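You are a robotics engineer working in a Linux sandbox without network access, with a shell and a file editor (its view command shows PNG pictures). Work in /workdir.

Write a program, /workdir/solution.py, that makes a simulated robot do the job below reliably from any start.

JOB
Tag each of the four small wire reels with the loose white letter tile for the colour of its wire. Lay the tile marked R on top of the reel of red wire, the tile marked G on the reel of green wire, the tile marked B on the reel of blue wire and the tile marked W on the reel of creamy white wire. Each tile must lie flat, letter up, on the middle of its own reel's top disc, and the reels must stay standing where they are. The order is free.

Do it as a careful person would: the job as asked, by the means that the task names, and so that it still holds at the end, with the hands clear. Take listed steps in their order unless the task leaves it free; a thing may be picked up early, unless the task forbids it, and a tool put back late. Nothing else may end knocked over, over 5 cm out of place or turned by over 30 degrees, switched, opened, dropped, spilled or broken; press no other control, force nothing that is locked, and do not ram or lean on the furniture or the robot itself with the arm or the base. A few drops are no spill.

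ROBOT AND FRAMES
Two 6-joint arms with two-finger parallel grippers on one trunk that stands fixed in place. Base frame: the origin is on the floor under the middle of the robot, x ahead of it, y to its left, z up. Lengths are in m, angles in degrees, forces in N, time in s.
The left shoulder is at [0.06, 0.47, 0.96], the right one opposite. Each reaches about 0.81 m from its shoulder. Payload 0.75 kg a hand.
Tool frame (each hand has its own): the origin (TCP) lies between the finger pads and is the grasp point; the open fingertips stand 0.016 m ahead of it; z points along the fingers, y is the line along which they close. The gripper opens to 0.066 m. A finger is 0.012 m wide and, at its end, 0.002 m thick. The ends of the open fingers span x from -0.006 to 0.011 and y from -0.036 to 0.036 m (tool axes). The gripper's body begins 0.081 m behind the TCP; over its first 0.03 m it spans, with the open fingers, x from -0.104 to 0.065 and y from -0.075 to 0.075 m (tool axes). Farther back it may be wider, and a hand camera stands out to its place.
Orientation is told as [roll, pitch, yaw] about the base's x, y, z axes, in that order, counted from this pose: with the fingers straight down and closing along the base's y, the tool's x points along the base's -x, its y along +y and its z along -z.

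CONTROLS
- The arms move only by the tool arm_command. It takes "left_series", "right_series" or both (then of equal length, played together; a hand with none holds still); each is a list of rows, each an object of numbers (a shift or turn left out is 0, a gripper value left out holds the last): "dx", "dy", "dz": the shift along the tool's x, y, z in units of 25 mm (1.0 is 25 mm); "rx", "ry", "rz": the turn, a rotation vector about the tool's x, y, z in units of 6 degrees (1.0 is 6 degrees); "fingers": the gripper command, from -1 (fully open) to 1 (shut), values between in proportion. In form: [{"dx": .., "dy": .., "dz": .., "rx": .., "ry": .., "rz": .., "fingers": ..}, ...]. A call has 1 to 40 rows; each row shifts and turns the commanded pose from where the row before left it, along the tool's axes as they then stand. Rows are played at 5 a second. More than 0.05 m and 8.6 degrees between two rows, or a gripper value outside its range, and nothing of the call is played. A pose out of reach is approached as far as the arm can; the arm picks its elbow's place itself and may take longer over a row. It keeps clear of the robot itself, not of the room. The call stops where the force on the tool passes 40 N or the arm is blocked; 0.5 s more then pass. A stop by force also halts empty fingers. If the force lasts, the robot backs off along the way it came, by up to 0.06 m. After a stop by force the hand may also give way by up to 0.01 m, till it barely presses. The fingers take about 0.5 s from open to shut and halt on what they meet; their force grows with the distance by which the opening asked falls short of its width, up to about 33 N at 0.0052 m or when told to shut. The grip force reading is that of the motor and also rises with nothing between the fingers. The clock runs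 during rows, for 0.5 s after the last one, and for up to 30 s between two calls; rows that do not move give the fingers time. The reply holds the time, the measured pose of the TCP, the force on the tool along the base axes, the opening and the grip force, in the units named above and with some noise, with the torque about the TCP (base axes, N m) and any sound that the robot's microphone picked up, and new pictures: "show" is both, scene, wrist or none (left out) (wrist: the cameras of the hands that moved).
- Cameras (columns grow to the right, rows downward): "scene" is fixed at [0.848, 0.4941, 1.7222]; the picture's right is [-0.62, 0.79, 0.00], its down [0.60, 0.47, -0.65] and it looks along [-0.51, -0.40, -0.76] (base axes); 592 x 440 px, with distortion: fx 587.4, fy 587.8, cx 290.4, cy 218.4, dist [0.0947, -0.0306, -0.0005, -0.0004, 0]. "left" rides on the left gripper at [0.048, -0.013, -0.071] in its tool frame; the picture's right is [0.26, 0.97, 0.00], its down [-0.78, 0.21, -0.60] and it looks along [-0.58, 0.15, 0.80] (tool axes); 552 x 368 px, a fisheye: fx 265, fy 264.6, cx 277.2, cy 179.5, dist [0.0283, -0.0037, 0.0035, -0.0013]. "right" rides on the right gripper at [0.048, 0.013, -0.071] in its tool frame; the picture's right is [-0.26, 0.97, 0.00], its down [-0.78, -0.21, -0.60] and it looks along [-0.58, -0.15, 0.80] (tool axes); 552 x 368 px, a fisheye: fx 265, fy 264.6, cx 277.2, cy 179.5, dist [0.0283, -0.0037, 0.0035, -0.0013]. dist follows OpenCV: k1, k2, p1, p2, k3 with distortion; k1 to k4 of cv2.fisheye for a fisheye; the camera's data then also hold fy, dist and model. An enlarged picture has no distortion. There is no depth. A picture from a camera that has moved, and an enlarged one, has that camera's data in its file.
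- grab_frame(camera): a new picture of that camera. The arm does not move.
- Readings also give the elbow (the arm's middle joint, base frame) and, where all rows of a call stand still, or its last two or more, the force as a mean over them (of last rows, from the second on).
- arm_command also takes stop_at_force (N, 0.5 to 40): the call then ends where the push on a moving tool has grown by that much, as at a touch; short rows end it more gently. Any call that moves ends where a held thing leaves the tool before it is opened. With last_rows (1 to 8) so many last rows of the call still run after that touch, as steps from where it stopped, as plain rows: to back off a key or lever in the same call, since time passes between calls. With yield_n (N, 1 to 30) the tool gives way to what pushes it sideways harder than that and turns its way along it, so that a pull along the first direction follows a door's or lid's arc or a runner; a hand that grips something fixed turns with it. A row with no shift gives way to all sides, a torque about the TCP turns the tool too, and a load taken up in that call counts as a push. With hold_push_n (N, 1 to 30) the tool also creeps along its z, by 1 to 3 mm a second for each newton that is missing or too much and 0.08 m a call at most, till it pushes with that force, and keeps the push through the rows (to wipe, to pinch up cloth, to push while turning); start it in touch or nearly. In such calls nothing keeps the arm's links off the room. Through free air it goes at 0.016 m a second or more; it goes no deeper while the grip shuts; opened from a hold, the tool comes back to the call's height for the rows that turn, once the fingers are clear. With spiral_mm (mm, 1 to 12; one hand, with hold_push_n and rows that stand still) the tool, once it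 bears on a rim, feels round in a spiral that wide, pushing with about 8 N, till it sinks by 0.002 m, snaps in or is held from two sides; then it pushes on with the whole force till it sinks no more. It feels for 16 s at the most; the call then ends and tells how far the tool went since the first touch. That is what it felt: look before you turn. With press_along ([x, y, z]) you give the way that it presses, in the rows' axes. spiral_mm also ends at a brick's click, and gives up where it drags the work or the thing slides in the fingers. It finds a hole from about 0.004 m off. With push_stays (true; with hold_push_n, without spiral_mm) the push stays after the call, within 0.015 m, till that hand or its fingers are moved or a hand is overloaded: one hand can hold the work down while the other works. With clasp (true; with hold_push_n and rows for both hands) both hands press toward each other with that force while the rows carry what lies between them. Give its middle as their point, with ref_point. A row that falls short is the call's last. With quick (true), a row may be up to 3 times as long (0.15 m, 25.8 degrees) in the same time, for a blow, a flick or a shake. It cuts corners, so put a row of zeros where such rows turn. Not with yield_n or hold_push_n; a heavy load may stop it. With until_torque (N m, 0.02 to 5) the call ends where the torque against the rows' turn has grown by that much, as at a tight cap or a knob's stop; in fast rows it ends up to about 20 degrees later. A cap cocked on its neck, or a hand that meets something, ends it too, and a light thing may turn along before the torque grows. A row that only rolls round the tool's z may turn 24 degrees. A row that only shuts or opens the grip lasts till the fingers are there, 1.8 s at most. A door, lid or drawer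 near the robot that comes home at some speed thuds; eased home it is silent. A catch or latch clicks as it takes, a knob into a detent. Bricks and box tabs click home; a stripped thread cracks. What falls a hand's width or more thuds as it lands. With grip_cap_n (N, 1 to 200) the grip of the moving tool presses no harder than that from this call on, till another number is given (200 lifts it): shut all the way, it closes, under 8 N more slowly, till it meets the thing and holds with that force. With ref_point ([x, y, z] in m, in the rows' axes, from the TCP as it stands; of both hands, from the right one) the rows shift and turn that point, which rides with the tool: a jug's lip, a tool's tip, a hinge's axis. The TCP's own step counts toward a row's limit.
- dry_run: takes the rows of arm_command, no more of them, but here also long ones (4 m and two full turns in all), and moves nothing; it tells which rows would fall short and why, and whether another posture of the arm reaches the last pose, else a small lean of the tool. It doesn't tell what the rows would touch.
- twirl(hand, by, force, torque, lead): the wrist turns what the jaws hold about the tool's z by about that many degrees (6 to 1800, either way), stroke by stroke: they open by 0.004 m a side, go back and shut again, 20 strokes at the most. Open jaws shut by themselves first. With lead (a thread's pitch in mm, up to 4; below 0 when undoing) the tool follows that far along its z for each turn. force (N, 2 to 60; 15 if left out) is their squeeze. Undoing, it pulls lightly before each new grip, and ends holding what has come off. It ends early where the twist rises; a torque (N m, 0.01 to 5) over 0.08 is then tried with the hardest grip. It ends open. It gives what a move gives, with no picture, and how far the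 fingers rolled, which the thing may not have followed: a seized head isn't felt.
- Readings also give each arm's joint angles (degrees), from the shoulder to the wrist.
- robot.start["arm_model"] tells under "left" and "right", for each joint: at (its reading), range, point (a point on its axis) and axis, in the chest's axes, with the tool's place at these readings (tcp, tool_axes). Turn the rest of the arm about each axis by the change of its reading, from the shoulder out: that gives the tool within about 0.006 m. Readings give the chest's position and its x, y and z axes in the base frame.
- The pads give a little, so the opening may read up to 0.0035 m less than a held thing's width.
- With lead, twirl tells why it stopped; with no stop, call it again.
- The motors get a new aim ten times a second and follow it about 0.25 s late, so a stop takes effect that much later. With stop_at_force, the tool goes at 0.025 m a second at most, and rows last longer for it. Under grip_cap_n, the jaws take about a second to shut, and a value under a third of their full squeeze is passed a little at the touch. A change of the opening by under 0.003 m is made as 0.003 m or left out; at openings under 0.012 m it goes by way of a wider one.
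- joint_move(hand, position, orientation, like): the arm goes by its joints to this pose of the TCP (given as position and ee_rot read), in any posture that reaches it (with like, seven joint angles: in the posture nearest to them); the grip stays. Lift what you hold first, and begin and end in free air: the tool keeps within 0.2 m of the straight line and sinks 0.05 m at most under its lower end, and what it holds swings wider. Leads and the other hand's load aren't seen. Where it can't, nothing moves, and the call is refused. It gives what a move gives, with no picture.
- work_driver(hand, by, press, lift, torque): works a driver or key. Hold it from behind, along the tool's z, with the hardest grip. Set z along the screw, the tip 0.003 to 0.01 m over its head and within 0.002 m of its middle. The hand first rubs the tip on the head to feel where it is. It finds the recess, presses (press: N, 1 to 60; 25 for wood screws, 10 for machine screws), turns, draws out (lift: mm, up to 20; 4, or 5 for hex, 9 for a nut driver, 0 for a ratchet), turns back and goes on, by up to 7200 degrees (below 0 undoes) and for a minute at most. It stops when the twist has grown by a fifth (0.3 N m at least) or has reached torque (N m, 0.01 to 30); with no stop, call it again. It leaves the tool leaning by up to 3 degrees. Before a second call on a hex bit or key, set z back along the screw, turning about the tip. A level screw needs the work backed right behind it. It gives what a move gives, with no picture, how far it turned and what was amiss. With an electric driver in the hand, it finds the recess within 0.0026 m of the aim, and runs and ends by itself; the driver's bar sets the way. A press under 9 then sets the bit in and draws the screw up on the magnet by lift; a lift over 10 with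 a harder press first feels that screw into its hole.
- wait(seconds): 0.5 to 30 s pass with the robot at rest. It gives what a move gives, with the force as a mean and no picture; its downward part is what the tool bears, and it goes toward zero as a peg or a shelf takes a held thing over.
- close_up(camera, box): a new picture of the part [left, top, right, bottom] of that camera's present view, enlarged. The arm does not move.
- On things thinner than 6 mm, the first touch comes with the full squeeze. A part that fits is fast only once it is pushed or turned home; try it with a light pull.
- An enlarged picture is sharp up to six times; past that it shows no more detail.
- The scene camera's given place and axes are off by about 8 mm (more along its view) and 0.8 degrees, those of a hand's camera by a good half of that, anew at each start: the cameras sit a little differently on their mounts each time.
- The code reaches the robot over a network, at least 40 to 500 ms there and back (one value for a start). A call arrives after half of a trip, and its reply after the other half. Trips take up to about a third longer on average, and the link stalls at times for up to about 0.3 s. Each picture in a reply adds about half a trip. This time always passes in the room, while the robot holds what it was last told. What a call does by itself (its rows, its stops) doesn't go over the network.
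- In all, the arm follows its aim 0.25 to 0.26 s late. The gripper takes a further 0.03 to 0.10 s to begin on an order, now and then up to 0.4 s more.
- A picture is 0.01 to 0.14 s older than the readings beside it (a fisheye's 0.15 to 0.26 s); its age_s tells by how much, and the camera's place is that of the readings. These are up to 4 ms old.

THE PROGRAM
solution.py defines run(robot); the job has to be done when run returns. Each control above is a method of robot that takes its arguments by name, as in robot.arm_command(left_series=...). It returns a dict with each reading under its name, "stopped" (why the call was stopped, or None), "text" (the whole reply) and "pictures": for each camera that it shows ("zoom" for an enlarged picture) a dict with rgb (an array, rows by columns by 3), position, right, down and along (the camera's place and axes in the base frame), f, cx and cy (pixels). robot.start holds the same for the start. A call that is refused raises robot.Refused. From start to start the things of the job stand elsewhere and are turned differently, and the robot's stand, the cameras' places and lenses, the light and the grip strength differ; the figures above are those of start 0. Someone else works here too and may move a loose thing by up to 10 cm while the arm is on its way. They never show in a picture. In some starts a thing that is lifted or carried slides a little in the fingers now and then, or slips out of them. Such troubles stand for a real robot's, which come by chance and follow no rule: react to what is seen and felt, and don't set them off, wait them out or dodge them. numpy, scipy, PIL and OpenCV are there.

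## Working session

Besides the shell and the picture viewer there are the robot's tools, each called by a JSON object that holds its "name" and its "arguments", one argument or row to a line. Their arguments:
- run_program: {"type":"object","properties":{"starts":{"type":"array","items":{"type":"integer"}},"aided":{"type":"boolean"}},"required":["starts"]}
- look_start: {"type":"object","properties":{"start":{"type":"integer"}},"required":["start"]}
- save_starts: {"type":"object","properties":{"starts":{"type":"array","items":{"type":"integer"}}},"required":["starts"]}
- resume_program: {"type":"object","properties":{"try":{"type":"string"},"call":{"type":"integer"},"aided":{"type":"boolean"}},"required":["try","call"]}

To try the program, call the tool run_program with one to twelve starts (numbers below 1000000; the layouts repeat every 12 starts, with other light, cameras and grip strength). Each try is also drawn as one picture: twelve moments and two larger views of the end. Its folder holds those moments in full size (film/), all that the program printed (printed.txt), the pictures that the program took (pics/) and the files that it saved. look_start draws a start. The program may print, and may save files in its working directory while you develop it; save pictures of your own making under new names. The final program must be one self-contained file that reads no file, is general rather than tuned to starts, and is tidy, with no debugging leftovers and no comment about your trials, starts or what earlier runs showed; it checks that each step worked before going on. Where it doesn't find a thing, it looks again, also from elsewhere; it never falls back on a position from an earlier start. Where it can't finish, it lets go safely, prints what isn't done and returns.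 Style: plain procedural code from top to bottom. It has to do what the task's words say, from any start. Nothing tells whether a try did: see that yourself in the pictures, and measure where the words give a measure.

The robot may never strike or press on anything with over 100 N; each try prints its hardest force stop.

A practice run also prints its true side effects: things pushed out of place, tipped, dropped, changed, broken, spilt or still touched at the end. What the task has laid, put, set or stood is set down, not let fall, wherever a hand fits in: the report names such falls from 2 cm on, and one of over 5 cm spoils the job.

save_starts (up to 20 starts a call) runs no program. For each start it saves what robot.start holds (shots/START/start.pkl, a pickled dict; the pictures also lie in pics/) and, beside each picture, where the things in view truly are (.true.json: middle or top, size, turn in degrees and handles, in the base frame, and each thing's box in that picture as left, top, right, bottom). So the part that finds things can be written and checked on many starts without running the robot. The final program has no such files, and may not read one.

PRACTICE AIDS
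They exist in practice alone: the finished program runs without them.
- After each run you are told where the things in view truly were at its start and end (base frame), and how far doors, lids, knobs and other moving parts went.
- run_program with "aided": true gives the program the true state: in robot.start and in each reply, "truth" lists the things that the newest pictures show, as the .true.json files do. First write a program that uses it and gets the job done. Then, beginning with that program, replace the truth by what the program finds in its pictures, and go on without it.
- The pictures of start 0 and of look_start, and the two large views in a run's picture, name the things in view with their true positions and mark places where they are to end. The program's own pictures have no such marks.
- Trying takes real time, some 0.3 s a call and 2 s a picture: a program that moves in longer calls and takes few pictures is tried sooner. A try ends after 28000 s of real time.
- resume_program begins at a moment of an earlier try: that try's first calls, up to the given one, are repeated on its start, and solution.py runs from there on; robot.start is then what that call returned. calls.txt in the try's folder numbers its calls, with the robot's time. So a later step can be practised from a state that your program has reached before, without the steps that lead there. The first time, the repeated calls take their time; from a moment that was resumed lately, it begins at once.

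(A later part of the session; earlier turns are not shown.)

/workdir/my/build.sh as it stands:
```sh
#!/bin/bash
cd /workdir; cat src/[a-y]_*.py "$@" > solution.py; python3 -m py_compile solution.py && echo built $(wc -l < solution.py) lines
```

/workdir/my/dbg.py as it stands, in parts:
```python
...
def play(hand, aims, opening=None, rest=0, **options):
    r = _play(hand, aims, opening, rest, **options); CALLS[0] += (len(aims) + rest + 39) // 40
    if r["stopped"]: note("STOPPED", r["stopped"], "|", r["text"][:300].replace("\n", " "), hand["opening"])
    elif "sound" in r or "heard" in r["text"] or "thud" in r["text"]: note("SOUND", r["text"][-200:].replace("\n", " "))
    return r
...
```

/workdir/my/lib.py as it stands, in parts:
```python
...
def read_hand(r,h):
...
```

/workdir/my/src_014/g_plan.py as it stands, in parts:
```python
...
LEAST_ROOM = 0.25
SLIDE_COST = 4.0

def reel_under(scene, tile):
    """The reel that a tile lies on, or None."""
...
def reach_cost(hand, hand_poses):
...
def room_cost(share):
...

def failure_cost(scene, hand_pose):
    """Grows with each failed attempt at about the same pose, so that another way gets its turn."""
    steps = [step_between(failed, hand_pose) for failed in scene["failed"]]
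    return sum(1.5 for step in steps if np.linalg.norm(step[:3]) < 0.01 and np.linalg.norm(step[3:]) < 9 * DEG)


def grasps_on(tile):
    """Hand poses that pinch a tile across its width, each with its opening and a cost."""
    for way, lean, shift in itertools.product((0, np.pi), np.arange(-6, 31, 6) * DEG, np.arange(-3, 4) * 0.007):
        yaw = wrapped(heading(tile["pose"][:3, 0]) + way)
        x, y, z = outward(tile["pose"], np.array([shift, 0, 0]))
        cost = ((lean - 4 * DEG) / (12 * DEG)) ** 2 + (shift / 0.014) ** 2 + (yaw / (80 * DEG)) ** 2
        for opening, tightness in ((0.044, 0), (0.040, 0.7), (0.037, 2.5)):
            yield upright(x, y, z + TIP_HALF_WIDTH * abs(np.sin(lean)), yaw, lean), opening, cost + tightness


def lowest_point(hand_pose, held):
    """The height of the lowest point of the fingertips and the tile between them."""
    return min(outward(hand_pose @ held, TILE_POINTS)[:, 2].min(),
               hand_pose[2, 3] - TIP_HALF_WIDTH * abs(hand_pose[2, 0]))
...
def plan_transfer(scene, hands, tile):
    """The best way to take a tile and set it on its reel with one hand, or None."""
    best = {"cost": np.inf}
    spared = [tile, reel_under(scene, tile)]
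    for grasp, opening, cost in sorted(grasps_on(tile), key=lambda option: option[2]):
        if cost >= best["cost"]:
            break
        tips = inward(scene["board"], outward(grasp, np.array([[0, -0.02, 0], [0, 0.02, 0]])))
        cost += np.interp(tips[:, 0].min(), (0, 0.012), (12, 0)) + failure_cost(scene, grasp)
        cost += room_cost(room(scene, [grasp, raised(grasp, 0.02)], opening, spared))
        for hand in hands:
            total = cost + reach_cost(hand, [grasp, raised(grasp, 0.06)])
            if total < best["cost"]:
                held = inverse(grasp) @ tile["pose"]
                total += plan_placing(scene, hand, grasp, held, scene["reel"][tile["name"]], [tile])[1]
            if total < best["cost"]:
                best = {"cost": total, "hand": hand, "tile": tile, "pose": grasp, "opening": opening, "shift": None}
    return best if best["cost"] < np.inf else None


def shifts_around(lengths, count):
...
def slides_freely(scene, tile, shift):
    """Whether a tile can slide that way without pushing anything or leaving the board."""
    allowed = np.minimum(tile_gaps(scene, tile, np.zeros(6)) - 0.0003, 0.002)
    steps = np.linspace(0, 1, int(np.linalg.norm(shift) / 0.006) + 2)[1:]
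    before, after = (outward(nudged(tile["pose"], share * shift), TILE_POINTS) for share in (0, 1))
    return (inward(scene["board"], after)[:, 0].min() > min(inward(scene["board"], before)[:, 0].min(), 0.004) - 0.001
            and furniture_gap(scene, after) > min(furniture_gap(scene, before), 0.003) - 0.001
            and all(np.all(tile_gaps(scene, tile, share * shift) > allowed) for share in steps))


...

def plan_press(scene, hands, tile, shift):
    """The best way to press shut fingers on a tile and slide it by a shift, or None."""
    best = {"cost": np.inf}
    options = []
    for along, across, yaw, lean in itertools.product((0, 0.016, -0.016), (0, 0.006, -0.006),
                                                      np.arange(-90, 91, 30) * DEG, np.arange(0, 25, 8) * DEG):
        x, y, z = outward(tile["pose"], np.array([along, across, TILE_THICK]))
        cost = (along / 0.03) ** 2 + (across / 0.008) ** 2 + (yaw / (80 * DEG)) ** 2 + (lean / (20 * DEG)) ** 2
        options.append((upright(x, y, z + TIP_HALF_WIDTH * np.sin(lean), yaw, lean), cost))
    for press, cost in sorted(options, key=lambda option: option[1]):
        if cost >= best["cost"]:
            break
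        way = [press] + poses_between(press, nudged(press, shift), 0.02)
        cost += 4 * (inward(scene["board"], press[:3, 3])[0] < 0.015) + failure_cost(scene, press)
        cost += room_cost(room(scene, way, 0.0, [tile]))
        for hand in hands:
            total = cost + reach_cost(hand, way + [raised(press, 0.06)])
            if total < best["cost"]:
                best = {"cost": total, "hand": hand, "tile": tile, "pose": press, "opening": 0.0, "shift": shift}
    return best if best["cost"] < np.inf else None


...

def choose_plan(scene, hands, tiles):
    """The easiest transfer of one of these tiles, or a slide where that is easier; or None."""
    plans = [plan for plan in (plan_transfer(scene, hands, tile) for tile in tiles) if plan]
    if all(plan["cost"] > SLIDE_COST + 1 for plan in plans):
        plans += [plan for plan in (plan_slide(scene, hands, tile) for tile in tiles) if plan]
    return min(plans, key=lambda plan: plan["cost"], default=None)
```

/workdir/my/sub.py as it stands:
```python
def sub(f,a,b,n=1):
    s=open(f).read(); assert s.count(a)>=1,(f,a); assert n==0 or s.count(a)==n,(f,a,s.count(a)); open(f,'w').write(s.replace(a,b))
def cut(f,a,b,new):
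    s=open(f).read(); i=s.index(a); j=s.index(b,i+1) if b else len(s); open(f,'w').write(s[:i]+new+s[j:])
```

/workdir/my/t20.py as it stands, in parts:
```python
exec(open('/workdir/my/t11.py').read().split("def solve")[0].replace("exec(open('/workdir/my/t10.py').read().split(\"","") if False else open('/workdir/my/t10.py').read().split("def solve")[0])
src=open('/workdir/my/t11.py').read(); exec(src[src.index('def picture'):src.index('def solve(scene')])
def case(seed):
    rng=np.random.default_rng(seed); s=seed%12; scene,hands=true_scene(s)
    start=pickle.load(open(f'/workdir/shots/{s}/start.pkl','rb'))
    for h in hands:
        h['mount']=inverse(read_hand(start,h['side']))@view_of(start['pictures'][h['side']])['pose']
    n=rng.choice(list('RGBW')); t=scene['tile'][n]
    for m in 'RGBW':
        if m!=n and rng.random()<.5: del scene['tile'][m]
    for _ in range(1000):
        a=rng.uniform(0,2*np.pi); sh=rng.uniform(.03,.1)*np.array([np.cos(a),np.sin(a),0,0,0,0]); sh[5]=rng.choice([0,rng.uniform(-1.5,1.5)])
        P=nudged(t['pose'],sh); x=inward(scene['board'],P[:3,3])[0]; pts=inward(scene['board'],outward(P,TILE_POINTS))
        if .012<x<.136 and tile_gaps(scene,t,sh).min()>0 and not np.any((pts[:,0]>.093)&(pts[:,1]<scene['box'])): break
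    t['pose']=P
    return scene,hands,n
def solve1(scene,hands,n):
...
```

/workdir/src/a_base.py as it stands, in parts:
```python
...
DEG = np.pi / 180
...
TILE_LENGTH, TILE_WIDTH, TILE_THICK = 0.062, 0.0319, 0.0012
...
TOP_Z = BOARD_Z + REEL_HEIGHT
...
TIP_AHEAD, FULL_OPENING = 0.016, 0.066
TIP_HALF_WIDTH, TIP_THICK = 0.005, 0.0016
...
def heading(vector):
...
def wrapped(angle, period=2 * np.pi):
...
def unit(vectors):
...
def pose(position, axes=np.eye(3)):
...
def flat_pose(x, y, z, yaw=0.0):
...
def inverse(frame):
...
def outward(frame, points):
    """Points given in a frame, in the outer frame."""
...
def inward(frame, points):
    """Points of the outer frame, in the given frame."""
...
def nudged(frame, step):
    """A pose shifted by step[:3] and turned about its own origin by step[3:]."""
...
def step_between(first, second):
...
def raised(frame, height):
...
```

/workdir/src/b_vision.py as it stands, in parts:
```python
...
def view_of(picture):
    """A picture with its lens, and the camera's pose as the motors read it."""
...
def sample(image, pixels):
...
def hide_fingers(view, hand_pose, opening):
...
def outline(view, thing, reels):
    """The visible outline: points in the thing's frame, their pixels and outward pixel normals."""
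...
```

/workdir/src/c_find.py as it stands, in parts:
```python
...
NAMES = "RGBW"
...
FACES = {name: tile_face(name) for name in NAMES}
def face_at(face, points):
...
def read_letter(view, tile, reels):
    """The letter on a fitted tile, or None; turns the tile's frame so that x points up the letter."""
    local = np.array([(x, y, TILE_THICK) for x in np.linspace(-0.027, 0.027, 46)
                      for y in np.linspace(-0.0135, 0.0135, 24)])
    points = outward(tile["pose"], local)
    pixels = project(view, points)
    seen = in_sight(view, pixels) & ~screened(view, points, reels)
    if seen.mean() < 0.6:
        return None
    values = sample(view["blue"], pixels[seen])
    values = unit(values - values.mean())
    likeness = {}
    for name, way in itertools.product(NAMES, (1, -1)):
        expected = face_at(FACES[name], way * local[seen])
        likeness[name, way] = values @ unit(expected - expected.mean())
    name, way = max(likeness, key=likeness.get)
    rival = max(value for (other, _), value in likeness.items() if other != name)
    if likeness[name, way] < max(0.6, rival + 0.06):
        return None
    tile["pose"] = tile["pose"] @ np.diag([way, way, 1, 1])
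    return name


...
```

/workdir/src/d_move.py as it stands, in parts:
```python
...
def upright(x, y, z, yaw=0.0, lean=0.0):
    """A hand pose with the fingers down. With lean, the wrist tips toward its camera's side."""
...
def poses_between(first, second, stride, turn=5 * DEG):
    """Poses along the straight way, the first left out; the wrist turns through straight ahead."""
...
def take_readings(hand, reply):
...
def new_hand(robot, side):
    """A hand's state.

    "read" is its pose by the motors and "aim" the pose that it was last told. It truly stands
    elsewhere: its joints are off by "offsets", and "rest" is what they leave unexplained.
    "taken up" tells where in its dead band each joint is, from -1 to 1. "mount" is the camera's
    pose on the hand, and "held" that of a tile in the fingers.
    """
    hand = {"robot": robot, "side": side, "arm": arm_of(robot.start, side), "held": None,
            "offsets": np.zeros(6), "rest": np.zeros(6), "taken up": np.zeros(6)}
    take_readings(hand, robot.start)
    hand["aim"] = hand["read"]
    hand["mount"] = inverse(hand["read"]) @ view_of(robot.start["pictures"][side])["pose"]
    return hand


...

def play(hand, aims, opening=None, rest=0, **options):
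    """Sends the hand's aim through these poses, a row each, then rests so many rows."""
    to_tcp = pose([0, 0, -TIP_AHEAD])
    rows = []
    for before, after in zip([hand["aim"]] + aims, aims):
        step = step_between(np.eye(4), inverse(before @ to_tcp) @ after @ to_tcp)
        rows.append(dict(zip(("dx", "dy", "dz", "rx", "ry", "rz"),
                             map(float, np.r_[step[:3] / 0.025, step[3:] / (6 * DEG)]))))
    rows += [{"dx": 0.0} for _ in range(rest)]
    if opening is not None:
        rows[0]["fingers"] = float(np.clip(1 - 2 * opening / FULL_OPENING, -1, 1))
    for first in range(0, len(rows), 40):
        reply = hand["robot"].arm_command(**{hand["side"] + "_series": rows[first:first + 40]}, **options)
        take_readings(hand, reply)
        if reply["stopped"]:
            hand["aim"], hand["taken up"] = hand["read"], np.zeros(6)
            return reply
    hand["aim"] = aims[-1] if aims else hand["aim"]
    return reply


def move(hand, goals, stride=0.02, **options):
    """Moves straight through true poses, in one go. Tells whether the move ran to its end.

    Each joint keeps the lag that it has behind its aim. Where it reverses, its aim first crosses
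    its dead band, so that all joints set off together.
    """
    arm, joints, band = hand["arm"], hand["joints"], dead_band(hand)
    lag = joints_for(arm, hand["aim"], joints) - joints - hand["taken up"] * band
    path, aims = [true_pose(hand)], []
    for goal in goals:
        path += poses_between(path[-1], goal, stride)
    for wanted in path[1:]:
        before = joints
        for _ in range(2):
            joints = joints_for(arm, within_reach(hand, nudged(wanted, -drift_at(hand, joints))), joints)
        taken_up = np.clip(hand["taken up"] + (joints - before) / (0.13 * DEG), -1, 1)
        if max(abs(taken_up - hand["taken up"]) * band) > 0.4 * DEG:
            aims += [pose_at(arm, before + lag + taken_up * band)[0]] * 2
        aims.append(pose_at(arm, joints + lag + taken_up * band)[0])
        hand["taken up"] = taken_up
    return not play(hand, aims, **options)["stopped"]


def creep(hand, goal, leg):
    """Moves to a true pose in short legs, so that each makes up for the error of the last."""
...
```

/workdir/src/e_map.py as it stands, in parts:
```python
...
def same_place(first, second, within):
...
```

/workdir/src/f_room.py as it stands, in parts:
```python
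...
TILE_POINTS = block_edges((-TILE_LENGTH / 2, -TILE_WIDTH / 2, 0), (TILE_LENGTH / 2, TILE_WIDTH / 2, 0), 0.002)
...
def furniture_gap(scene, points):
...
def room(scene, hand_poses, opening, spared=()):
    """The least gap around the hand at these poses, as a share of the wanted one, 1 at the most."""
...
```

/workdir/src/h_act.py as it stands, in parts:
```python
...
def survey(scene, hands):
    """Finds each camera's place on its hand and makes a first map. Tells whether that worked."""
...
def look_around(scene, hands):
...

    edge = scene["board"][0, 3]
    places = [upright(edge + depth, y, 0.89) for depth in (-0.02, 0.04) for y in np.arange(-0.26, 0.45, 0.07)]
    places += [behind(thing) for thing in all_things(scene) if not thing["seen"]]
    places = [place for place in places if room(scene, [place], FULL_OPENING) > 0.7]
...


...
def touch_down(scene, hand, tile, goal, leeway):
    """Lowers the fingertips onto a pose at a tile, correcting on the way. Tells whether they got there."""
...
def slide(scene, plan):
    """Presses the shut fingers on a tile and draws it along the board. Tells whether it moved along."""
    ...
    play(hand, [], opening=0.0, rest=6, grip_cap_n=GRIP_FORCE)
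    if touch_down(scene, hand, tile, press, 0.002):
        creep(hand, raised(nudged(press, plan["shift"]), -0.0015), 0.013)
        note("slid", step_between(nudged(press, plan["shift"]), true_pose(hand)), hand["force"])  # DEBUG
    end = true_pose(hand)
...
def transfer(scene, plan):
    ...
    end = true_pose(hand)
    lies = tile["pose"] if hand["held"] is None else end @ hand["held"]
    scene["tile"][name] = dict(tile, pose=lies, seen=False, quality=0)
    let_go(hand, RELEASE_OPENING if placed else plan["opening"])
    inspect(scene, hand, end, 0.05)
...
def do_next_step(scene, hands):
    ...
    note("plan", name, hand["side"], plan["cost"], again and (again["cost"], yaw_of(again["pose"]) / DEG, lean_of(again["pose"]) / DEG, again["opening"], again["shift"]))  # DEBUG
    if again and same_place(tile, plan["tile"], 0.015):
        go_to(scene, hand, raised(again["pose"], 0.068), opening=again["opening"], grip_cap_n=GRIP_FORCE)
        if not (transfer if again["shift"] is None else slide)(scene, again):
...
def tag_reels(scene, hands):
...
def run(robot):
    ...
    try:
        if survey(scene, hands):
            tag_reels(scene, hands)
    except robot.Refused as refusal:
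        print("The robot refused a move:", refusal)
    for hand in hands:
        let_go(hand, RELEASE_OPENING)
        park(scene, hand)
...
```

```bash
cd /workdir; python3 - <<'E'
exec(open('my/sub.py').read())
sub('src/c_find.py','''    values = sample(view["blue"], pixels[seen])
    values = unit(values - values.mean())
    likeness = {}
    for name, way in itertools.product(NAMES, (1, -1)):
        expected = face_at(FACES[name], way * local[seen])
        likeness[name, way] = values @ unit(expected - expected.mean())
''','''    shading = np.linalg.qr(local[seen])[0]

    def pattern(values):
        return unit(values - shading @ (shading.T @ values))

    shown = pattern(sample(view["blue"], pixels[seen]))
    likeness = {(name, way): shown @ pattern(face_at(FACES[name], way * local[seen]))
                for name, way in itertools.product(NAMES, (1, -1))}
''')
sub('src/d_move.py','''    hand["mount"] = inverse(hand["read"]) @ view_of(robot.start["pictures"][side])["pose"]
''','''    hand["lens"] = view_of(robot.start["pictures"][side])
    hand["mount"] = inverse(hand["read"]) @ hand["lens"]["pose"]
''')
sub('src/d_move.py','''    "taken up" tells where in its dead band each joint is, from -1 to 1. "mount" is the camera's
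    pose on the hand, and "held" that of a tile in the fingers.''','''    "taken up" tells where in its dead band each joint is, from -1 to 1. "lens" is a view of its
    camera, "mount" the camera's pose on the hand, and "held" that of a tile in the fingers.''')
cut('src/g_plan.py','def failure_cost(','def grasps_on(','''def failure_cost(scene, hand_pose):
    """Grows with each failed attempt at a similar pose, so that another way gets its turn."""
    steps = [step_between(failed, hand_pose) / np.repeat([0.02, 20 * DEG], 3) for failed in scene["failed"]]
    return sum(1.5 * np.exp(-step @ step) for step in steps)


def sight_cost(scene, hand, hand_pose, opening, tile):
    """Grows where, on the way down to a pose, the camera shows too little of a tile to steer by."""
    counts = []
    for above in (hand_pose, raised(hand_pose, 0.05)):
        view = dict(hand["lens"], pose=above @ hand["mount"], board=scene["board"],
                    hidden=np.zeros_like(hand["lens"]["hidden"]))
        hide_fingers(view, above, opening)
        on_an_end = abs(outline(view, tile, scene["reel"].values())[0][:, 0]) > 0.03
        counts += [np.sum(on_an_end), np.sum(~on_an_end)]
    return np.interp(min(counts), (5, 10, 16), (20, 3, 0)) if min(counts) >= 5 else np.inf


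''')
sub('src/g_plan.py','''            if total < best["cost"]:
                held = inverse(grasp) @ tile["pose"]
''','''            if total < best["cost"]:
                total += sight_cost(scene, hand, grasp, opening, tile)
            if total < best["cost"]:
                held = inverse(grasp) @ tile["pose"]
''')
sub('src/g_plan.py','''    before, after = (outward(nudged(tile["pose"], share * shift), TILE_POINTS) for share in (0, 1))
    return (inward(scene["board"], after)[:, 0].min() > min(inward(scene["board"], before)[:, 0].min(), 0.004) - 0.001
            and furniture_gap(scene, after) > min(furniture_gap(scene, before), 0.003) - 0.001
''','''    before, after = (outward(nudged(tile["pose"], share * shift), TILE_POINTS) for share in (0, 1))
    return (inward(scene["board"], after)[:, 0].min() > min(inward(scene["board"], before)[:, 0].min(), 0.004) - 0.001
            and furniture_gap(scene, after) > min(furniture_gap(scene, before), 0.003) - 0.001
''')
cut('src/g_plan.py','def plan_press(','def choose_plan(','''def presses_on(scene, hands, tile):
    """The ways to press the shut fingers' near corner on a tile, the easiest first."""
    presses = []
    for along, across, yaw, lean in itertools.product(np.arange(-2, 3) * 0.012, (0, 0.009, -0.009),
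                                                      np.arange(-90, 91, 22.5) * DEG, np.arange(4, 37, 8) * DEG):
        spot = outward(tile["pose"], np.array([along, across, TILE_THICK]))
        press = upright(*spot, yaw, lean) @ pose([-TIP_HALF_WIDTH, 0, 0])
        cost = (along / 0.025) ** 2 + (across / 0.009) ** 2 + (yaw / (80 * DEG)) ** 2 + (lean / (24 * DEG)) ** 2
        cost += 4 * (inward(scene["board"], spot)[0] < 0.012) + failure_cost(scene, press)
        least = cost + room_cost(room(scene, [press], 0.0, [tile]))
        presses += [{"cost": cost, "least": least + reach_cost(hand, [press]), "hand": hand, "tile": tile,
                     "pose": press, "opening": 0.0} for hand in hands]
    best = []
    for press in sorted(presses, key=lambda press: press["least"]):
        if press["least"] == np.inf or len(best) == 60:
            break
        sight = sight_cost(scene, press["hand"], press["pose"], 0.0, tile)
        if sight < np.inf:
            best.append(dict(press, cost=press["cost"] + sight, least=press["least"] + sight))
    return sorted(best, key=lambda press: press["least"])


def plan_press(scene, presses, shift):
    """The best of these presses for sliding their tile by a shift, or None."""
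    best = {"cost": np.inf}
    for press in presses:
        if press["least"] >= best["cost"]:
            break
        way = [press["pose"]] + poses_between(press["pose"], nudged(press["pose"], shift), 0.02)
        cost = press["cost"] + reach_cost(press["hand"], way + [raised(press["pose"], 0.06)])
        cost += room_cost(room(scene, way, 0.0, [press["tile"]]))
        if cost < best["cost"]:
            best = dict(press, cost=cost, shift=shift)
    return best if best["cost"] < np.inf else None


def after_slide(scene, tile, shift):
    """The scene and the tile as they will be after a slide."""
    moved = dict(tile, pose=nudged(tile["pose"], shift))
    return dict(scene, tile={**scene["tile"], tile["name"]: moved}), moved


def free_shifts(scene, tile):
    """The shifts that a tile can make, each with a rough cost, the most promising first."""
    options = []
    for shift in shifts_around((0.012, 0.024, 0.036, 0.05, 0.07), 16):
        if slides_freely(scene, tile, shift):
            x, y, z = tile["pose"][:3, 3] + shift[:3]
            yaw = wrapped(heading(tile["pose"][:3, 0]), np.pi)
            share = max(room(scene, [upright(x, y, z, yaw, lean * DEG)], 0.044, [tile]) for lean in (6, 16))
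            options.append((20 * (1 - share) ** 2 + np.linalg.norm(shift) / 0.03, shift))
    return sorted(options, key=lambda option: option[0])


def plan_slide(scene, hands, tile):
    """The best way to slide a tile to where it is easier to take, or None.

    Where one slide is not enough, it is the first of two.
    """
    if reel_under(scene, tile):
        return None
    presses = presses_on(scene, hands, tile)
    slides = (plan_press(scene, presses, shift) for _, shift in free_shifts(scene, tile))
    slides, again = itertools.tee(slide for slide in slides if slide)

    def taking_cost(slide):
        later, moved = after_slide(scene, tile, slide["shift"])
        return (plan_transfer(later, hands, moved) or {"cost": np.inf})["cost"]

    def sliding_on_cost(slide):
        shifts = free_shifts(*after_slide(scene, tile, slide["shift"]))
        return SECOND_SLIDE_COST + (shifts[0][0] if shifts else np.inf)

    for options, cost_after in ((itertools.islice(slides, 6), taking_cost), (again, sliding_on_cost)):
        plans = [dict(slide, cost=SLIDE_COST + slide["cost"] + np.linalg.norm(slide["shift"]) / 0.03
                      + cost_after(slide)) for slide in options]
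        if any(plan["cost"] < np.inf for plan in plans):
            return min(plans, key=lambda plan: plan["cost"])
    return None


''')
sub('src/g_plan.py','SLIDE_COST = 4.0','SLIDE_COST, SECOND_SLIDE_COST = 4.0, 20.0')
sub('my/t20.py',"""        h['mount']=inverse(read_hand(start,h['side']))@view_of(start['pictures'][h['side']])['pose']""","""        h['lens']=view_of(start['pictures'][h['side']]); h['mount']=inverse(read_hand(start,h['side']))@h['lens']['pose']""")
sub('my/t10.py',"""    return scene,hands""","""    for h in hands:
        h['lens']=view_of(start['pictures'][h['side']]); h['mount']=inverse(read_hand(start,h['side']))@h['lens']['pose']
    return scene,hands""")
E
export OMP_NUM_THREADS=1 OPENBLAS_NUM_THREADS=1; (timeout 550 python3 my/t20.py my/v1.png - 6 15 26 36 42 74 91 94 102 112 > my/o1.txt 2>&1 &  timeout 550 python3 my/t20.py my/v2.png - 125 131 132 168 183 192 206 219 > my/o2.txt 2>&1; wait); cat my/o1.txt my/o2.txt | cut -c1-260
```

```text
6 G OK [0.114 0.055] t3 l c30.4 y-22 l28 furn6 reel4 [-19.  46.] | l c10.3 y-0 l20 furn24 reel21 [-50.   0.] | l c4.8 y31 l12 furn16 reel6 
15 W OK [0.1   0.143] t3 l c52.3 y-0 l12 furn11 reel3 [-27.  65.] | l c7.2 y-0 l12 furn18 reel13 [-46.  19.] | l c1.3 y-63 l6 furn21 reel12 
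26 W OK [0.094 0.254] t7 l c28.9 y-0 l12 furn15 reel9 [ -9. -22.] | l c11.3 y-0 l20 furn29 reel10 [-49. -49.] | l c6.0 y72 l12 furn11 reel5 
36 G FAIL [ 0.108 -0.053] t1 
42 R OK [ 0.127 -0.015] t5 r c30.9 y22 l28 furn6 reel7 [-49. -49.] | r c10.2 y-0 l20 furn28 reel10 [-22.  -9.] | r c6.2 y45 l12 furn10 reel6 
74 R OK [ 0.116 -0.137] t69 r c28.8 y-0 l20 furn17 reel13 [-11.   5.] | r c22.8 y-0 l20 furn18 reel16 [-70.   0.] | r c15.5 y-0 l12 furn25 reel28 [-17.  17.] | r c11.2 y82 l24 furn28 reel5 
91 B FAIL [0.135 0.051] t1 
94 R OK [ 0.12  -0.146] t32 r c28.8 y-0 l20 furn19 reel12 [-70.   0.] | r c12.7 y-0 l12 furn21 reel23 [-22.   9.] | r c8.9 y60 l24 furn39 reel9 
102 G FAIL [0.129 0.015] t1 
112 R FAIL [ 0.11  -0.126] t10 r c47.3 y-0 l20 furn25 reel10 [-22.   9.] | r c58.3 y-0 l20 furn28 reel10 [ 5. 11.] | r c61.8 y-0 l20 furn27 reel9 [  5. -11.] | r c54.8 y-0 l20 furn27 reel9 [-5. 11.] | r c61.8 y-0 l20 furn27 reel9 [  5. -11.] | r c54.8 y-0 l20 
bad [36, 91, 102, 112] [3 0 0 5 1 0 1] 132.8248269557953
125 G OK [0.108 0.11 ] t5 l c27.0 y-0 l20 furn23 reel17 [-8. -8.] | l c8.4 y-0 l20 furn23 reel16 [-50.   0.] | l c2.7 y49 l18 furn20 reel8 
131 G FAIL [0.126 0.059] t20 l c78.2 y-0 l20 furn16 reel20 [-5. 11.] | l c72.9 y-0 l20 furn20 reel12 [-14. -33.] | l c59.1 y-0 l20 furn19 reel17 [-5. 11.] | l c69.5 y-0 l20 furn18 reel12 [ -0. -12.] | l c60.8 y-0 l20 furn18 reel21 [ 0. 12.] | l c69.5 y-0 l20 f
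132 W OK [0.098 0.175] t5 l c27.6 y-0 l20 furn27 reel8 [-9. 22.] | l c7.1 y-0 l20 furn27 reel16 [-50.   0.] | l c1.3 y-52 l12 furn18 reel8 
168 G FAIL [0.134 0.008] t21 l c103.3 y-0 l36 furn6 reel6 [-36.   0.] | l c92.7 y-0 l20 furn24 reel19 [  5. -11.] | l c89.9 y-0 l20 furn22 reel11 [-8.  8.] | l c89.6 y-0 l20 furn25 reel17 [ 0. 12.] | l c88.7 y-0 l20 furn24 reel15 [ 8. -8.] | l c83.7 y-0 l20 fu
183 W OK [0.117 0.138] t6 l c53.2 y-0 l20 furn9 reel3 [-27.  65.] | l c12.0 y-0 l20 furn26 reel18 [-65.  27.] | l c2.2 y-87 l6 furn18 reel29 
192 W OK [0.128 0.167] t3 l c23.7 y-22 l20 furn6 reel6 [-35.  35.] | l c7.7 y-0 l20 furn24 reel19 [-50.   0.] | l c2.2 y4 l12 furn31 reel8 
206 B FAIL [0.128 0.038] t25 l c76.0 y22 l36 furn13 reel6 [-12.   0.] | l c69.7 y-0 l28 furn16 reel20 [ 0. 12.] | l c74.1 y-0 l28 furn16 reel15 [ -9. -22.] | l c67.7 y-0 l20 furn18 reel20 [-11.   5.] | l c70.1 y-0 l20 furn24 reel17 [-8. -8.] | l c73.5 y-0 l20 
219 R OK [ 0.131 -0.119] t19 r c40.5 y22 l36 furn7 reel3 [-46. -19.] | r c12.4 y-0 l20 furn27 reel22 [-50.   0.] | r c8.5 y-0 l12 furn24 reel26 [-8. -8.] | r c4.2 y-70 l12 furn21 reel8 
bad [131, 168, 206] [0 0 0 4 1 0 3] 105.02769804000854
```

```bash
cd /workdir; cat > my/t23.py <<'E'
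import sys; sys.argv=['x']; __name__='m'
exec(open('/workdir/my/t20.py').read())
for seed,sh in ((168,(-.03,0)),(112,(-.019,.008)),(206,(-.03,-.01))):
    scene,hands,n=case(seed); t=scene['tile'][n]; t['pose']=nudged(t['pose'],np.r_[sh,0,0,0,0])
    for m in list(scene['tile']):
        if m!=n: del scene['tile'][m]
    P=presses_on(scene,hands,t); print(seed,inward(scene['board'],t['pose'][:3,3]),heading(t['pose'][:3,0])/DEG,len(P),scene['board'][0,3])
    for c,s in free_shifts(scene,t)[:8]:
        p=plan_press(scene,P,s); l,m=after_slide(scene,t,s); q=plan_transfer(l,hands,m)
        print('  ',round(c,1),(s[:2]*1e3).round(),p and round(p['cost'],1),q and round(q['cost'],1))
E
python3 my/t23.py
```

```text
168 [0.104  0.0082 0.    ] -78.22418599083939 60 0.335
   30.9 [-35.  35.] 1.0 None
   45.5 [-25.  25.] 1.0 None
   64.0 [-17.  17.] 1.0 None
   64.4 [-14.  33.] 1.0 None
   68.8 [-11.   5.] 1.0 None
   71.2 [-9. 22.] 1.0 None
   73.4 [-8.  8.] 1.0 None
   81.1 [-5. 11.] 1.0 None
112 [ 0.0913 -0.1184  0.    ] -53.5788178716174 60 0.28500000000000003
   56.0 [8. 8.] 1.7 None
   56.0 [ 5. 11.] 2.3 None
206 [0.0984 0.0278 0.    ] -71.57024845861801 60 0.385
   2.3 [-70.   0.] 1.0 2.5
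   5.2 [-50.   0.] 1.0 5.1
   17.3 [-46.  19.] 1.0 11.4
   18.7 [-36.   0.] 1.0 None
   20.4 [-65.  27.] 1.0 3.3
   23.2 [-33.  14.] 1.0 None
   31.1 [-22.   9.] 1.0 None
   31.1 [-24.   0.] 1.0 None
```

```bash
cd /workdir; export OMP_NUM_THREADS=1 OPENBLAS_NUM_THREADS=1; (timeout 570 python3 my/t20.py my/v1.png 240 360 > my/o1.txt 2>&1 &  time python3 my/t11.py > my/o2.txt 2>&1; wait); cat my/o2.txt | cut -c1-160; grep -E "FAIL|bad" my/o1.txt | cut -c1-200
```

```text
0
    B l c2.4 yaw  -0 lean 18 sh-14 op44 | furn 48 reel 11 tile 13 spare129 t0.6 place c0.0 back [-0. -4.]
    W l c6.1 yaw  -0 lean 12 sh -4 op 0 | furn 22 reel 11 tile 25 spare191 t4.0 SLIDE [-17.  17.]
    G r c6.9 yaw  -0 lean 30 sh-21 op44 | furn 22 reel 10 tile 59 spare 81 t2.1 place c0.0 back [2. 3.]
1
    B l c11.4 yaw -45 lean  4 sh  4 op 0 | furn 18 reel 15 tile 87 spare201 t8.5 SLIDE [ 19. -46.]
    B l c4.6 yaw -78 lean  6 sh  0 op44 | furn 14 reel  9 tile 74 spare164 t0.3 place c1.6 back [-4.  0.]
2
    B l c2.4 yaw  -0 lean 18 sh-14 op44 | furn 60 reel 11 tile 13 spare102 t0.5 place c0.0 back [-0. -4.]
    W l c3.3 yaw -52 lean 18 sh  7 op44 | furn 16 reel  8 tile 37 spare193 t0.4 place c0.3 back [-4.  0.]
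3
    B l c5.8 yaw  -0 lean 12 sh  5 op 0 | furn 30 reel  9 tile 37 spare108 t14.7 SLIDE [  9. -22.]
    W l c6.0 yaw  -0 lean 12 sh  4 op 0 | furn 21 reel 16 tile 31 spare196 t12.7 SLIDE [-17.  17.]
    G l c9.4 yaw  -0 lean 12 sh -0 op 0 | furn 42 reel 28 tile 64 spare 52 t11.7 SLIDE [8. 8.]
    G r c4.7 yaw -88 lean -0 sh  7 op44 | furn 24 reel 11 tile 51 spare 30 t1.6 place c2.6 back [0. 0.]
4
    W l c4.8 yaw -24 lean 12 sh 21 op40 | furn 17 reel  7 tile101 spare246 t0.7 place c0.1 back [0. 0.]
    R r c5.1 yaw  -0 lean 12 sh  5 op 0 | furn 27 reel 19 tile 90 spare178 t6.0 SLIDE [-8. -8.]
    B l c10.1 yaw  -0 lean 20 sh 17 op 0 | furn 25 reel 10 tile 25 spare134 t4.0 SLIDE [ 46. -19.]
    G l c6.5 yaw  45 lean  4 sh -8 op 0 | furn 24 reel  9 tile 53 spare 70 t2.0 SLIDE [ 0. 24.]
5
6
    G l c6.9 yaw  22 lean 12 sh  5 op 0 | furn 19 reel  9 tile 59 spare124 t1.5 SLIDE [ 0. 36.]
7
    B l c4.5 yaw  -0 lean  6 sh-21 op44 | furn 13 reel  8 tile 13 spare136 t1.9 place c0.0 back [ 4. -7.]
    G l c8.9 yaw -22 lean 20 sh 16 op 0 | furn 18 reel  8 tile 35 spare123 t13.8 SLIDE [ 0. 36.]
    R r c9.3 yaw  -0 lean 12 sh  5 op 0 | furn 19 reel 32 tile 42 spare192 t10.6 SLIDE [24.  0.]
    R r c4.3 yaw   2 lean 12 sh-21 op44 | furn 16 reel 12 tile 27 spare195 t0.8 place c0.8 back [4. 0.]
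8
    B l c2.4 yaw  -0 lean 18 sh-14 op44 | furn 48 reel 11 tile 14 spare129 t0.6 place c0.0 back [-0. -4.]
    W l c4.9 yaw  26 lean 24 sh 14 op40 | furn 30 reel  8 tile 10 spare201 t0.4 place c0.1 back [0. 0.]
    G l c7.8 yaw -45 lean 20 sh -9 op 0 | furn 49 reel 10 tile 31 spare113 t5.0 SLIDE [ 0. 36.]
    R r c8.6 yaw  -0 lean 12 sh -1 op 0 | furn 20 reel 26 tile 44 spare151 t3.7 SLIDE [-36.   0.]
9
    W l c0.8 yaw -34 lean 12 sh  0 op44 | furn 23 reel  9 tile 90 spare196 t0.5 place c0.1 back [-6. 11.]
10
    B l c2.4 yaw  -0 lean 18 sh-14 op44 | furn 48 reel 11 tile 13 spare129 t0.6 place c0.0 back [-0. -4.]
    W l c4.5 yaw -22 lean 18 sh 14 op44 | furn 14 reel  7 tile 49 spare225 t0.5 place c0.1 back [-3. -2.]
    R r c4.9 yaw  -0 lean 24 sh 14 op44 | furn 31 reel  8 tile  9 spare195 t0.4 place c1.0 back [0. 0.]
11
    B l c2.4 yaw  -0 lean 18 sh-14 op44 | furn 48 reel 11 tile 57 spare129 t0.6 place c0.0 back [-0. -4.]
    W l c6.6 yaw  -0 lean 12 sh  1 op 0 | furn 21 reel 41 tile 45 spare211 t5.5 SLIDE [-24.   0.]
    R r c7.8 yaw  -0 lean 12 sh -7 op 0 | furn 19 reel 18 tile 32 spare129 t3.7 SLIDE [ -5. -11.]
247 G FAIL [ 0.112 -0.026] t17 r c64.2 y-0 l20 furn10 reel6 [-14.  33.] | l c55.0 y-0 l20 furn22 reel12 [ 0. 24.] | l c50.4 y-0 l20 furn19 reel13 [-12.   0.] | l c50.9 y-0 l20 furn25 reel17 [11. -5.] 
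271 W FAIL [0.131 0.274] t1 
272 R FAIL [ 0.129 -0.21 ] t1 
350 G FAIL [0.122 0.013] t19 l c65.3 y-22 l36 furn16 reel10 [-33.  14.] | l c57.2 y-0 l28 furn28 reel24 [ 8. -8.] | l c57.9 y-0 l20 furn20 reel19 [-11.   5.] | l c58.1 y-0 l28 furn30 reel23 [11. -5.] 
352 G FAIL [ 0.119 -0.024] t27 l c113.2 y-22 l28 furn6 reel4 [-5. 11.] | r c103.3 y-0 l12 furn12 reel4 [ 0. 24.] | l c93.4 y-0 l20 furn14 reel18 [ 0. 50.] | l c90.6 y-0 l20 furn19 reel13 [-12.   0.] |
bad [247, 271, 272, 350, 352] [ 2 38 59 15  3  0  3] 559.8927512168884
real	2m23.405s
user	2m21.751s
sys	0m0.111s
```

```bash
cd /workdir; python3 - <<'E'
exec(open('my/sub.py').read())
f='src/h_act.py'
sub(f,'''    if touch_down(scene, hand, tile, press, 0.002):
        creep(''','''    if touch_down(scene, hand, tile, press, 0.002):
        play(hand, [raised(hand["aim"], -0.004)])
        creep(''')
sub(f,'''    places = [upright(edge + depth, y, 0.89) for depth in (-0.02, 0.04) for y in np.arange(-0.26, 0.45, 0.07)]
''','''    places = [upright(edge + depth, y, z, 0, lean * DEG) for y in np.arange(-0.26, 0.45, 0.07)
              for depth, z, lean in ((-0.02, 0.89, 0), (0.04, 0.89, 0), (0.02, 0.80, 15))]
''')
sub(f,'''    lies = tile["pose"] if hand["held"] is None else end @ hand["held"]
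    scene["tile"][name] = dict(tile, pose=lies, seen=False, quality=0)
''','''    last = tile["pose"] if hand["held"] is None else end @ hand["held"]
    lies = flat_pose(*last[:2, 3], TOP_Z if placed else tile["pose"][2, 3], heading(last[:3, 0]))
    scene["tile"][name] = dict(tile, pose=lies, seen=False, quality=0)
''')
sub(f,'''    if again and same_place(tile, plan["tile"], 0.015):
''','''    if again is None:
        scene["failed"].append(plan["pose"])
    elif same_place(tile, plan["tile"], 0.015):
''')
E
grep -n "Refused" -r src; grep -rn "refused\|Refused" runs/*/printed.txt | head; my/build.sh my/dbg.py
```

```text
src/h_act.py:328:    except robot.Refused as refusal:
built 1556 lines
```

```bash
cd /workdir; python3 - <<'E'
exec(open('my/sub.py').read())
cut('src/d_move.py','def play(','def move(','''def play(hand, aims, opening=None, rest=0, **options):
    """Sends the hand's aim through these poses, a row each, then rests so many rows."""
    robot, to_tcp = hand["robot"], pose([0, 0, -TIP_AHEAD])
    aims = [hand["aim"]] + aims
    aims += aims[-1:] * rest
    rows = []
    for before, after in zip(aims, aims[1:]):
        step = step_between(np.eye(4), inverse(before @ to_tcp) @ after @ to_tcp)
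        step = np.round(step / np.repeat([0.025, 6 * DEG], 3), 9)
        rows.append(dict(zip(("dx", "dy", "dz", "rx", "ry", "rz"), step.tolist())))
    if opening is not None:
        rows[0]["fingers"] = float(np.clip(1 - 2 * opening / FULL_OPENING, -1, 1))
    for first in range(0, len(rows), 40):
        try:
            reply = robot.arm_command(**{hand["side"] + "_series": rows[first:first + 40]}, **options)
        except robot.Refused as refusal:
            print("The robot refused a move:", refusal)
            return {"stopped": "refused"}
        take_readings(hand, reply)
        if reply["stopped"]:
            hand["aim"], hand["taken up"] = hand["read"], np.zeros(6)
            break
        hand["aim"] = aims[min(first + 40, len(rows))]
    return reply


''')
sub('src/h_act.py','''    try:
        if survey(scene, hands):
            tag_reels(scene, hands)
    except robot.Refused as refusal:
        print("The robot refused a move:", refusal)
''','''    if survey(scene, hands):
        tag_reels(scene, hands)
''')
sub('my/dbg.py','r["text"][:300]','r.get("text","")[:300]')
E
my/build.sh my/dbg.py
```

```text
built 1558 lines
```

{"name": "run_program", "arguments": {
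  "starts": [114,115,116]
}}

```text
start 114: the program ran to its end; ended at 452 s after 214 calls; force stops 0; side effects: none; picture: runs/015_start114/film.png
truly, at the start (base frame, m): letter tile middle [0.33, -0.07, 0.721], turned -90.0 degrees; wire reel middle [0.346, -0.162, 0.741], turned -39.0 degrees; letter tile middle [0.325, 0.061, 0.721], turned -89.0 degrees; wire reel middle [0.346, 0.01, 0.741], turned 74.0 degrees; letter tile middle [0.325, 0.115, 0.721], turned -90.0 degrees; wire reel middle [0.374, 0.172, 0.741], turned 93.0 degrees; letter tile middle [0.345, 0.262, 0.721], turned 100.0 degrees; wire reel middle [0.363, 0.367, 0.741], turned 86.0 degrees; piano contra f key middle [0.496, 0.397, 0.819], turned to -0.0 degrees (shut 0.0, open 3.0); piano contra e key middle [0.497, 0.416, 0.819], turned to -0.0 degrees (shut 0.0, open 3.0); piano contra g key middle [0.497, 0.372, 0.819], turned to -0.0 degrees (shut 0.0, open 3.0); piano contra d key middle [0.499, 0.442, 0.819], turned to -0.0 degrees (shut 0.0, open 3.0); piano contra a key middle [0.497, 0.347, 0.819], turned to -0.0 degrees (shut 0.0, open 3.0); piano contra c key middle [0.497, 0.467, 0.819], turned to -0.0 degrees (shut 0.0, open 3.0); piano contra b key middle [0.496, 0.322, 0.819], turned to -0.0 degrees (shut 0.0, open 3.0); piano contra f sharp key middle [0.533, 0.386, 0.827], turned to -0.0 degrees (shut 0.0, open 3.0)
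truly, at the end (base frame, m): letter tile middle [0.345, -0.161, 0.764], turned -92.0 degrees; wire reel middle [0.346, -0.162, 0.741], turned -39.0 degrees; letter tile middle [0.347, 0.007, 0.764], turned -87.0 degrees; wire reel middle [0.346, 0.007, 0.741], turned 73.0 degrees; letter tile middle [0.374, 0.173, 0.764], turned -90.0 degrees; wire reel middle [0.374, 0.172, 0.741], turned 93.0 degrees; letter tile middle [0.362, 0.369, 0.764], turned 99.0 degrees; wire reel middle [0.363, 0.367, 0.741], turned 86.0 degrees; letter tile middle [0.382, -0.353, 0.897], turned -90.0 degrees; letter tile middle [0.382, -0.387, 0.897], turned -90.0 degrees; letter tile middle [0.382, -0.32, 0.897], turned -90.0 degrees; letter tile middle [0.382, -0.253, 0.897], turned -90.0 degrees; letter tile middle [0.382, -0.353, 0.828], turned -90.0 degrees; letter tile middle [0.382, -0.32, 0.828], turned -90.0 degrees; light box middle [0.395, -0.383, 0.829], turned -90.0 degrees; letter tile middle [0.382, -0.286, 0.828], turned -90.0 degrees
truly, parts that move: piano contra f key turns from 0 (shut) to 3 (open) degrees: -0 at the start, -0 to -0 on the way, -0 at the end; piano contra e key turns from 0 (shut) to 3 (open) degrees: -0 at the start, -0 to -0 on the way, -0 at the end; piano contra g key turns from 0 (shut) to 3 (open) degrees: -0 at the start, -0 to -0 on the way, -0 at the end; piano contra d key turns from 0 (shut) to 3 (open) degrees: -0 at the start, -0 to -0 on the way, -0 at the end; piano contra a key turns from 0 (shut) to 3 (open) degrees: -0 at the start, -0 to -0 on the way, -0 at the end; piano contra c key turns from 0 (shut) to 3 (open) degrees: -0 at the start, -0 to -0 on the way, -0 at the end; piano contra b key turns from 0 (shut) to 3 (open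) degrees: -0 at the start, -0 to -0 on the way, -0 at the end; piano contra f sharp key turns from 0 (shut) to 3 (open) degrees: -0 at the start, -0 to -0 on the way, -0 at the end
All four reels are tagged.

start 115: the program ran to its end; ended at 406 s after 198 calls; force stops 0; side effects: none; picture: runs/015_start115/film.png
truly, at the start (base frame, m): letter tile middle [0.317, -0.128, 0.721], turned -88.0 degrees; wire reel middle [0.342, -0.229, 0.741], turned -86.0 degrees; letter tile middle [0.325, 0.011, 0.721], turned -90.0 degrees; wire reel middle [0.326, -0.04, 0.741], turned 25.0 degrees; letter tile middle [0.325, 0.065, 0.721], turned -90.0 degrees; wire reel middle [0.36, 0.12, 0.741], turned -90.0 degrees; letter tile middle [0.393, 0.212, 0.721], turned -80.0 degrees; wire reel middle [0.358, 0.304, 0.741], turned -94.0 degrees; piano middle f key middle [0.496, -0.147, 0.819], turned to -0.0 degrees (shut 0.0, open 3.0); piano middle e key middle [0.497, -0.128, 0.819], turned to -0.0 degrees (shut 0.0, open 3.0); piano middle d key middle [0.499, -0.102, 0.819], turned to -0.0 degrees (shut 0.0, open 3.0); piano middle g key middle [0.497, -0.172, 0.819], turned to -0.0 degrees (shut 0.0, open 3.0); piano middle c key middle [0.497, -0.077, 0.819], turned to -0.0 degrees (shut 0.0, open 3.0); letter tile middle [0.382, -0.303, 0.897], turned -90.0 degrees; piano middle a key middle [0.497, -0.198, 0.819], turned to -0.0 degrees (shut 0.0, open 3.0); piano small b key middle [0.496, -0.058, 0.819], turned to -0.0 degrees (shut 0.0, open 3.0)
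truly, at the end (base frame, m): letter tile middle [0.341, -0.232, 0.764], turned -89.0 degrees; wire reel middle [0.342, -0.229, 0.741], turned -86.0 degrees; letter tile middle [0.326, -0.041, 0.764], turned -90.0 degrees; wire reel middle [0.327, -0.043, 0.741], turned 24.0 degrees; letter tile middle [0.362, 0.119, 0.764], turned -90.0 degrees; wire reel middle [0.36, 0.12, 0.741], turned -90.0 degrees; letter tile middle [0.36, 0.303, 0.764], turned -96.0 degrees; wire reel middle [0.358, 0.304, 0.741], turned -94.0 degrees; letter tile middle [0.382, -0.37, 0.897], turned -90.0 degrees; letter tile middle [0.382, -0.336, 0.897], turned -90.0 degrees; letter tile middle [0.382, -0.403, 0.897], turned -90.0 degrees; letter tile middle [0.382, -0.303, 0.897], turned -90.0 degrees; letter tile middle [0.382, -0.437, 0.897], turned -90.0 degrees; letter tile middle [0.382, -0.37, 0.828], turned -90.0 degrees; letter tile middle [0.382, -0.336, 0.828], turned -90.0 degrees; letter tile middle [0.382, -0.403, 0.828], turned -90.0 degrees
truly, parts that move: piano middle f key turns from 0 (shut) to 3 (open) degrees: -0 at the start, -0 to -0 on the way, -0 at the end; piano middle e key turns from 0 (shut) to 3 (open) degrees: -0 at the start, -0 to -0 on the way, -0 at the end; piano middle d key turns from 0 (shut) to 3 (open) degrees: -0 at the start, -0 to -0 on the way, -0 at the end; piano middle g key turns from 0 (shut) to 3 (open) degrees: -0 at the start, -0 to -0 on the way, -0 at the end; piano middle c key turns from 0 (shut) to 3 (open) degrees: -0 at the start, -0 to -0 on the way, -0 at the end; piano middle a key turns from 0 (shut) to 3 (open) degrees: -0 at the start, -0 to -0 on the way, -0 at the end; piano small b key turns from 0 (shut) to 3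 (open) degrees: -0 at the start, -0 to -0 on the way, -0 at the end; piano contra b key turns from 0 (shut) to 3 (open) degrees: -0 at the start, -0 to -0 on the way, -0 at the end
All four reels are tagged.

start 116: the program ran to its end; ended at 585 s after 282 calls; force stops 0; side effects: none; picture: runs/015_start116/film.png
truly, at the start (base frame, m): letter tile middle [0.401, -0.14, 0.721], turned 167.0 degrees; wire reel middle [0.38, -0.224, 0.741], turned -89.0 degrees; letter tile middle [0.375, 0.01, 0.721], turned -89.0 degrees; wire reel middle [0.389, -0.04, 0.741], turned -10.0 degrees; letter tile middle [0.375, 0.065, 0.721], turned -90.0 degrees; wire reel middle [0.41, 0.12, 0.741], turned -90.0 degrees; letter tile middle [0.372, 0.187, 0.721], turned 116.0 degrees; wire reel middle [0.38, 0.305, 0.741], turned 128.0 degrees; letter tile middle [0.431, -0.303, 0.897], turned -90.0 degrees; piano middle f key middle [0.546, -0.147, 0.819], turned to -0.0 degrees (shut 0.0, open 3.0); piano middle e key middle [0.547, -0.128, 0.819], turned to -0.0 degrees (shut 0.0, open 3.0); piano great f key middle [0.546, 0.182, 0.819], turned to -0.0 degrees (shut 0.0, open 3.0); piano great e key middle [0.547, 0.201, 0.819], turned to -0.0 degrees (shut 0.0, open 3.0); piano great g key middle [0.547, 0.157, 0.819], turned to -0.0 degrees (shut 0.0, open 3.0); piano middle d key middle [0.549, -0.103, 0.819], turned to -0.0 degrees (shut 0.0, open 3.0); piano middle g key middle [0.547, -0.172, 0.819], turned to -0.0 degrees (shut 0.0, open 3.0)
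truly, at the end (base frame, m): letter tile middle [0.381, -0.224, 0.764], turned 109.0 degrees; wire reel middle [0.38, -0.224, 0.741], turned -89.0 degrees; letter tile middle [0.391, -0.039, 0.764], turned -88.0 degrees; wire reel middle [0.389, -0.041, 0.741], turned -10.0 degrees; letter tile middle [0.411, 0.119, 0.764], turned -91.0 degrees; wire reel middle [0.41, 0.12, 0.741], turned -90.0 degrees; letter tile middle [0.383, 0.304, 0.764], turned 101.0 degrees; wire reel middle [0.38, 0.305, 0.741], turned 128.0 degrees; letter tile middle [0.431, -0.37, 0.897], turned -90.0 degrees; letter tile middle [0.431, -0.337, 0.897], turned -90.0 degrees; letter tile middle [0.431, -0.404, 0.897], turned -90.0 degrees; letter tile middle [0.431, -0.303, 0.897], turned -90.0 degrees; letter tile middle [0.431, -0.437, 0.897], turned -90.0 degrees; letter tile middle [0.431, -0.37, 0.828], turned -90.0 degrees; letter tile middle [0.431, -0.337, 0.828], turned -90.0 degrees; letter tile middle [0.431, -0.404, 0.828], turned -90.0 degrees
truly, parts that move: piano middle f key turns from 0 (shut) to 3 (open) degrees: -0 at the start, -0 to -0 on the way, -0 at the end; piano middle e key turns from 0 (shut) to 3 (open) degrees: -0 at the start, -0 to -0 on the way, -0 at the end; piano great f key turns from 0 (shut) to 3 (open) degrees: -0 at the start, -0 to -0 on the way, -0 at the end; piano great e key turns from 0 (shut) to 3 (open) degrees: -0 at the start, -0 to -0 on the way, -0 at the end; piano great g key turns from 0 (shut) to 3 (open) degrees: -0 at the start, -0 to -0 on the way, -0 at the end; piano middle d key turns from 0 (shut) to 3 (open) degrees: -0 at the start, -0 to -0 on the way, -0 at the end; piano middle g key turns from 0 (shut) to 3 (open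) degrees: -0 at the start, -0 to -0 on the way, -0 at the end; piano middle c key turns from 0 (shut) to 3 (open) degrees: -0 at the start, -0 to -0 on the way, -0 at the end
All four reels are tagged.
```

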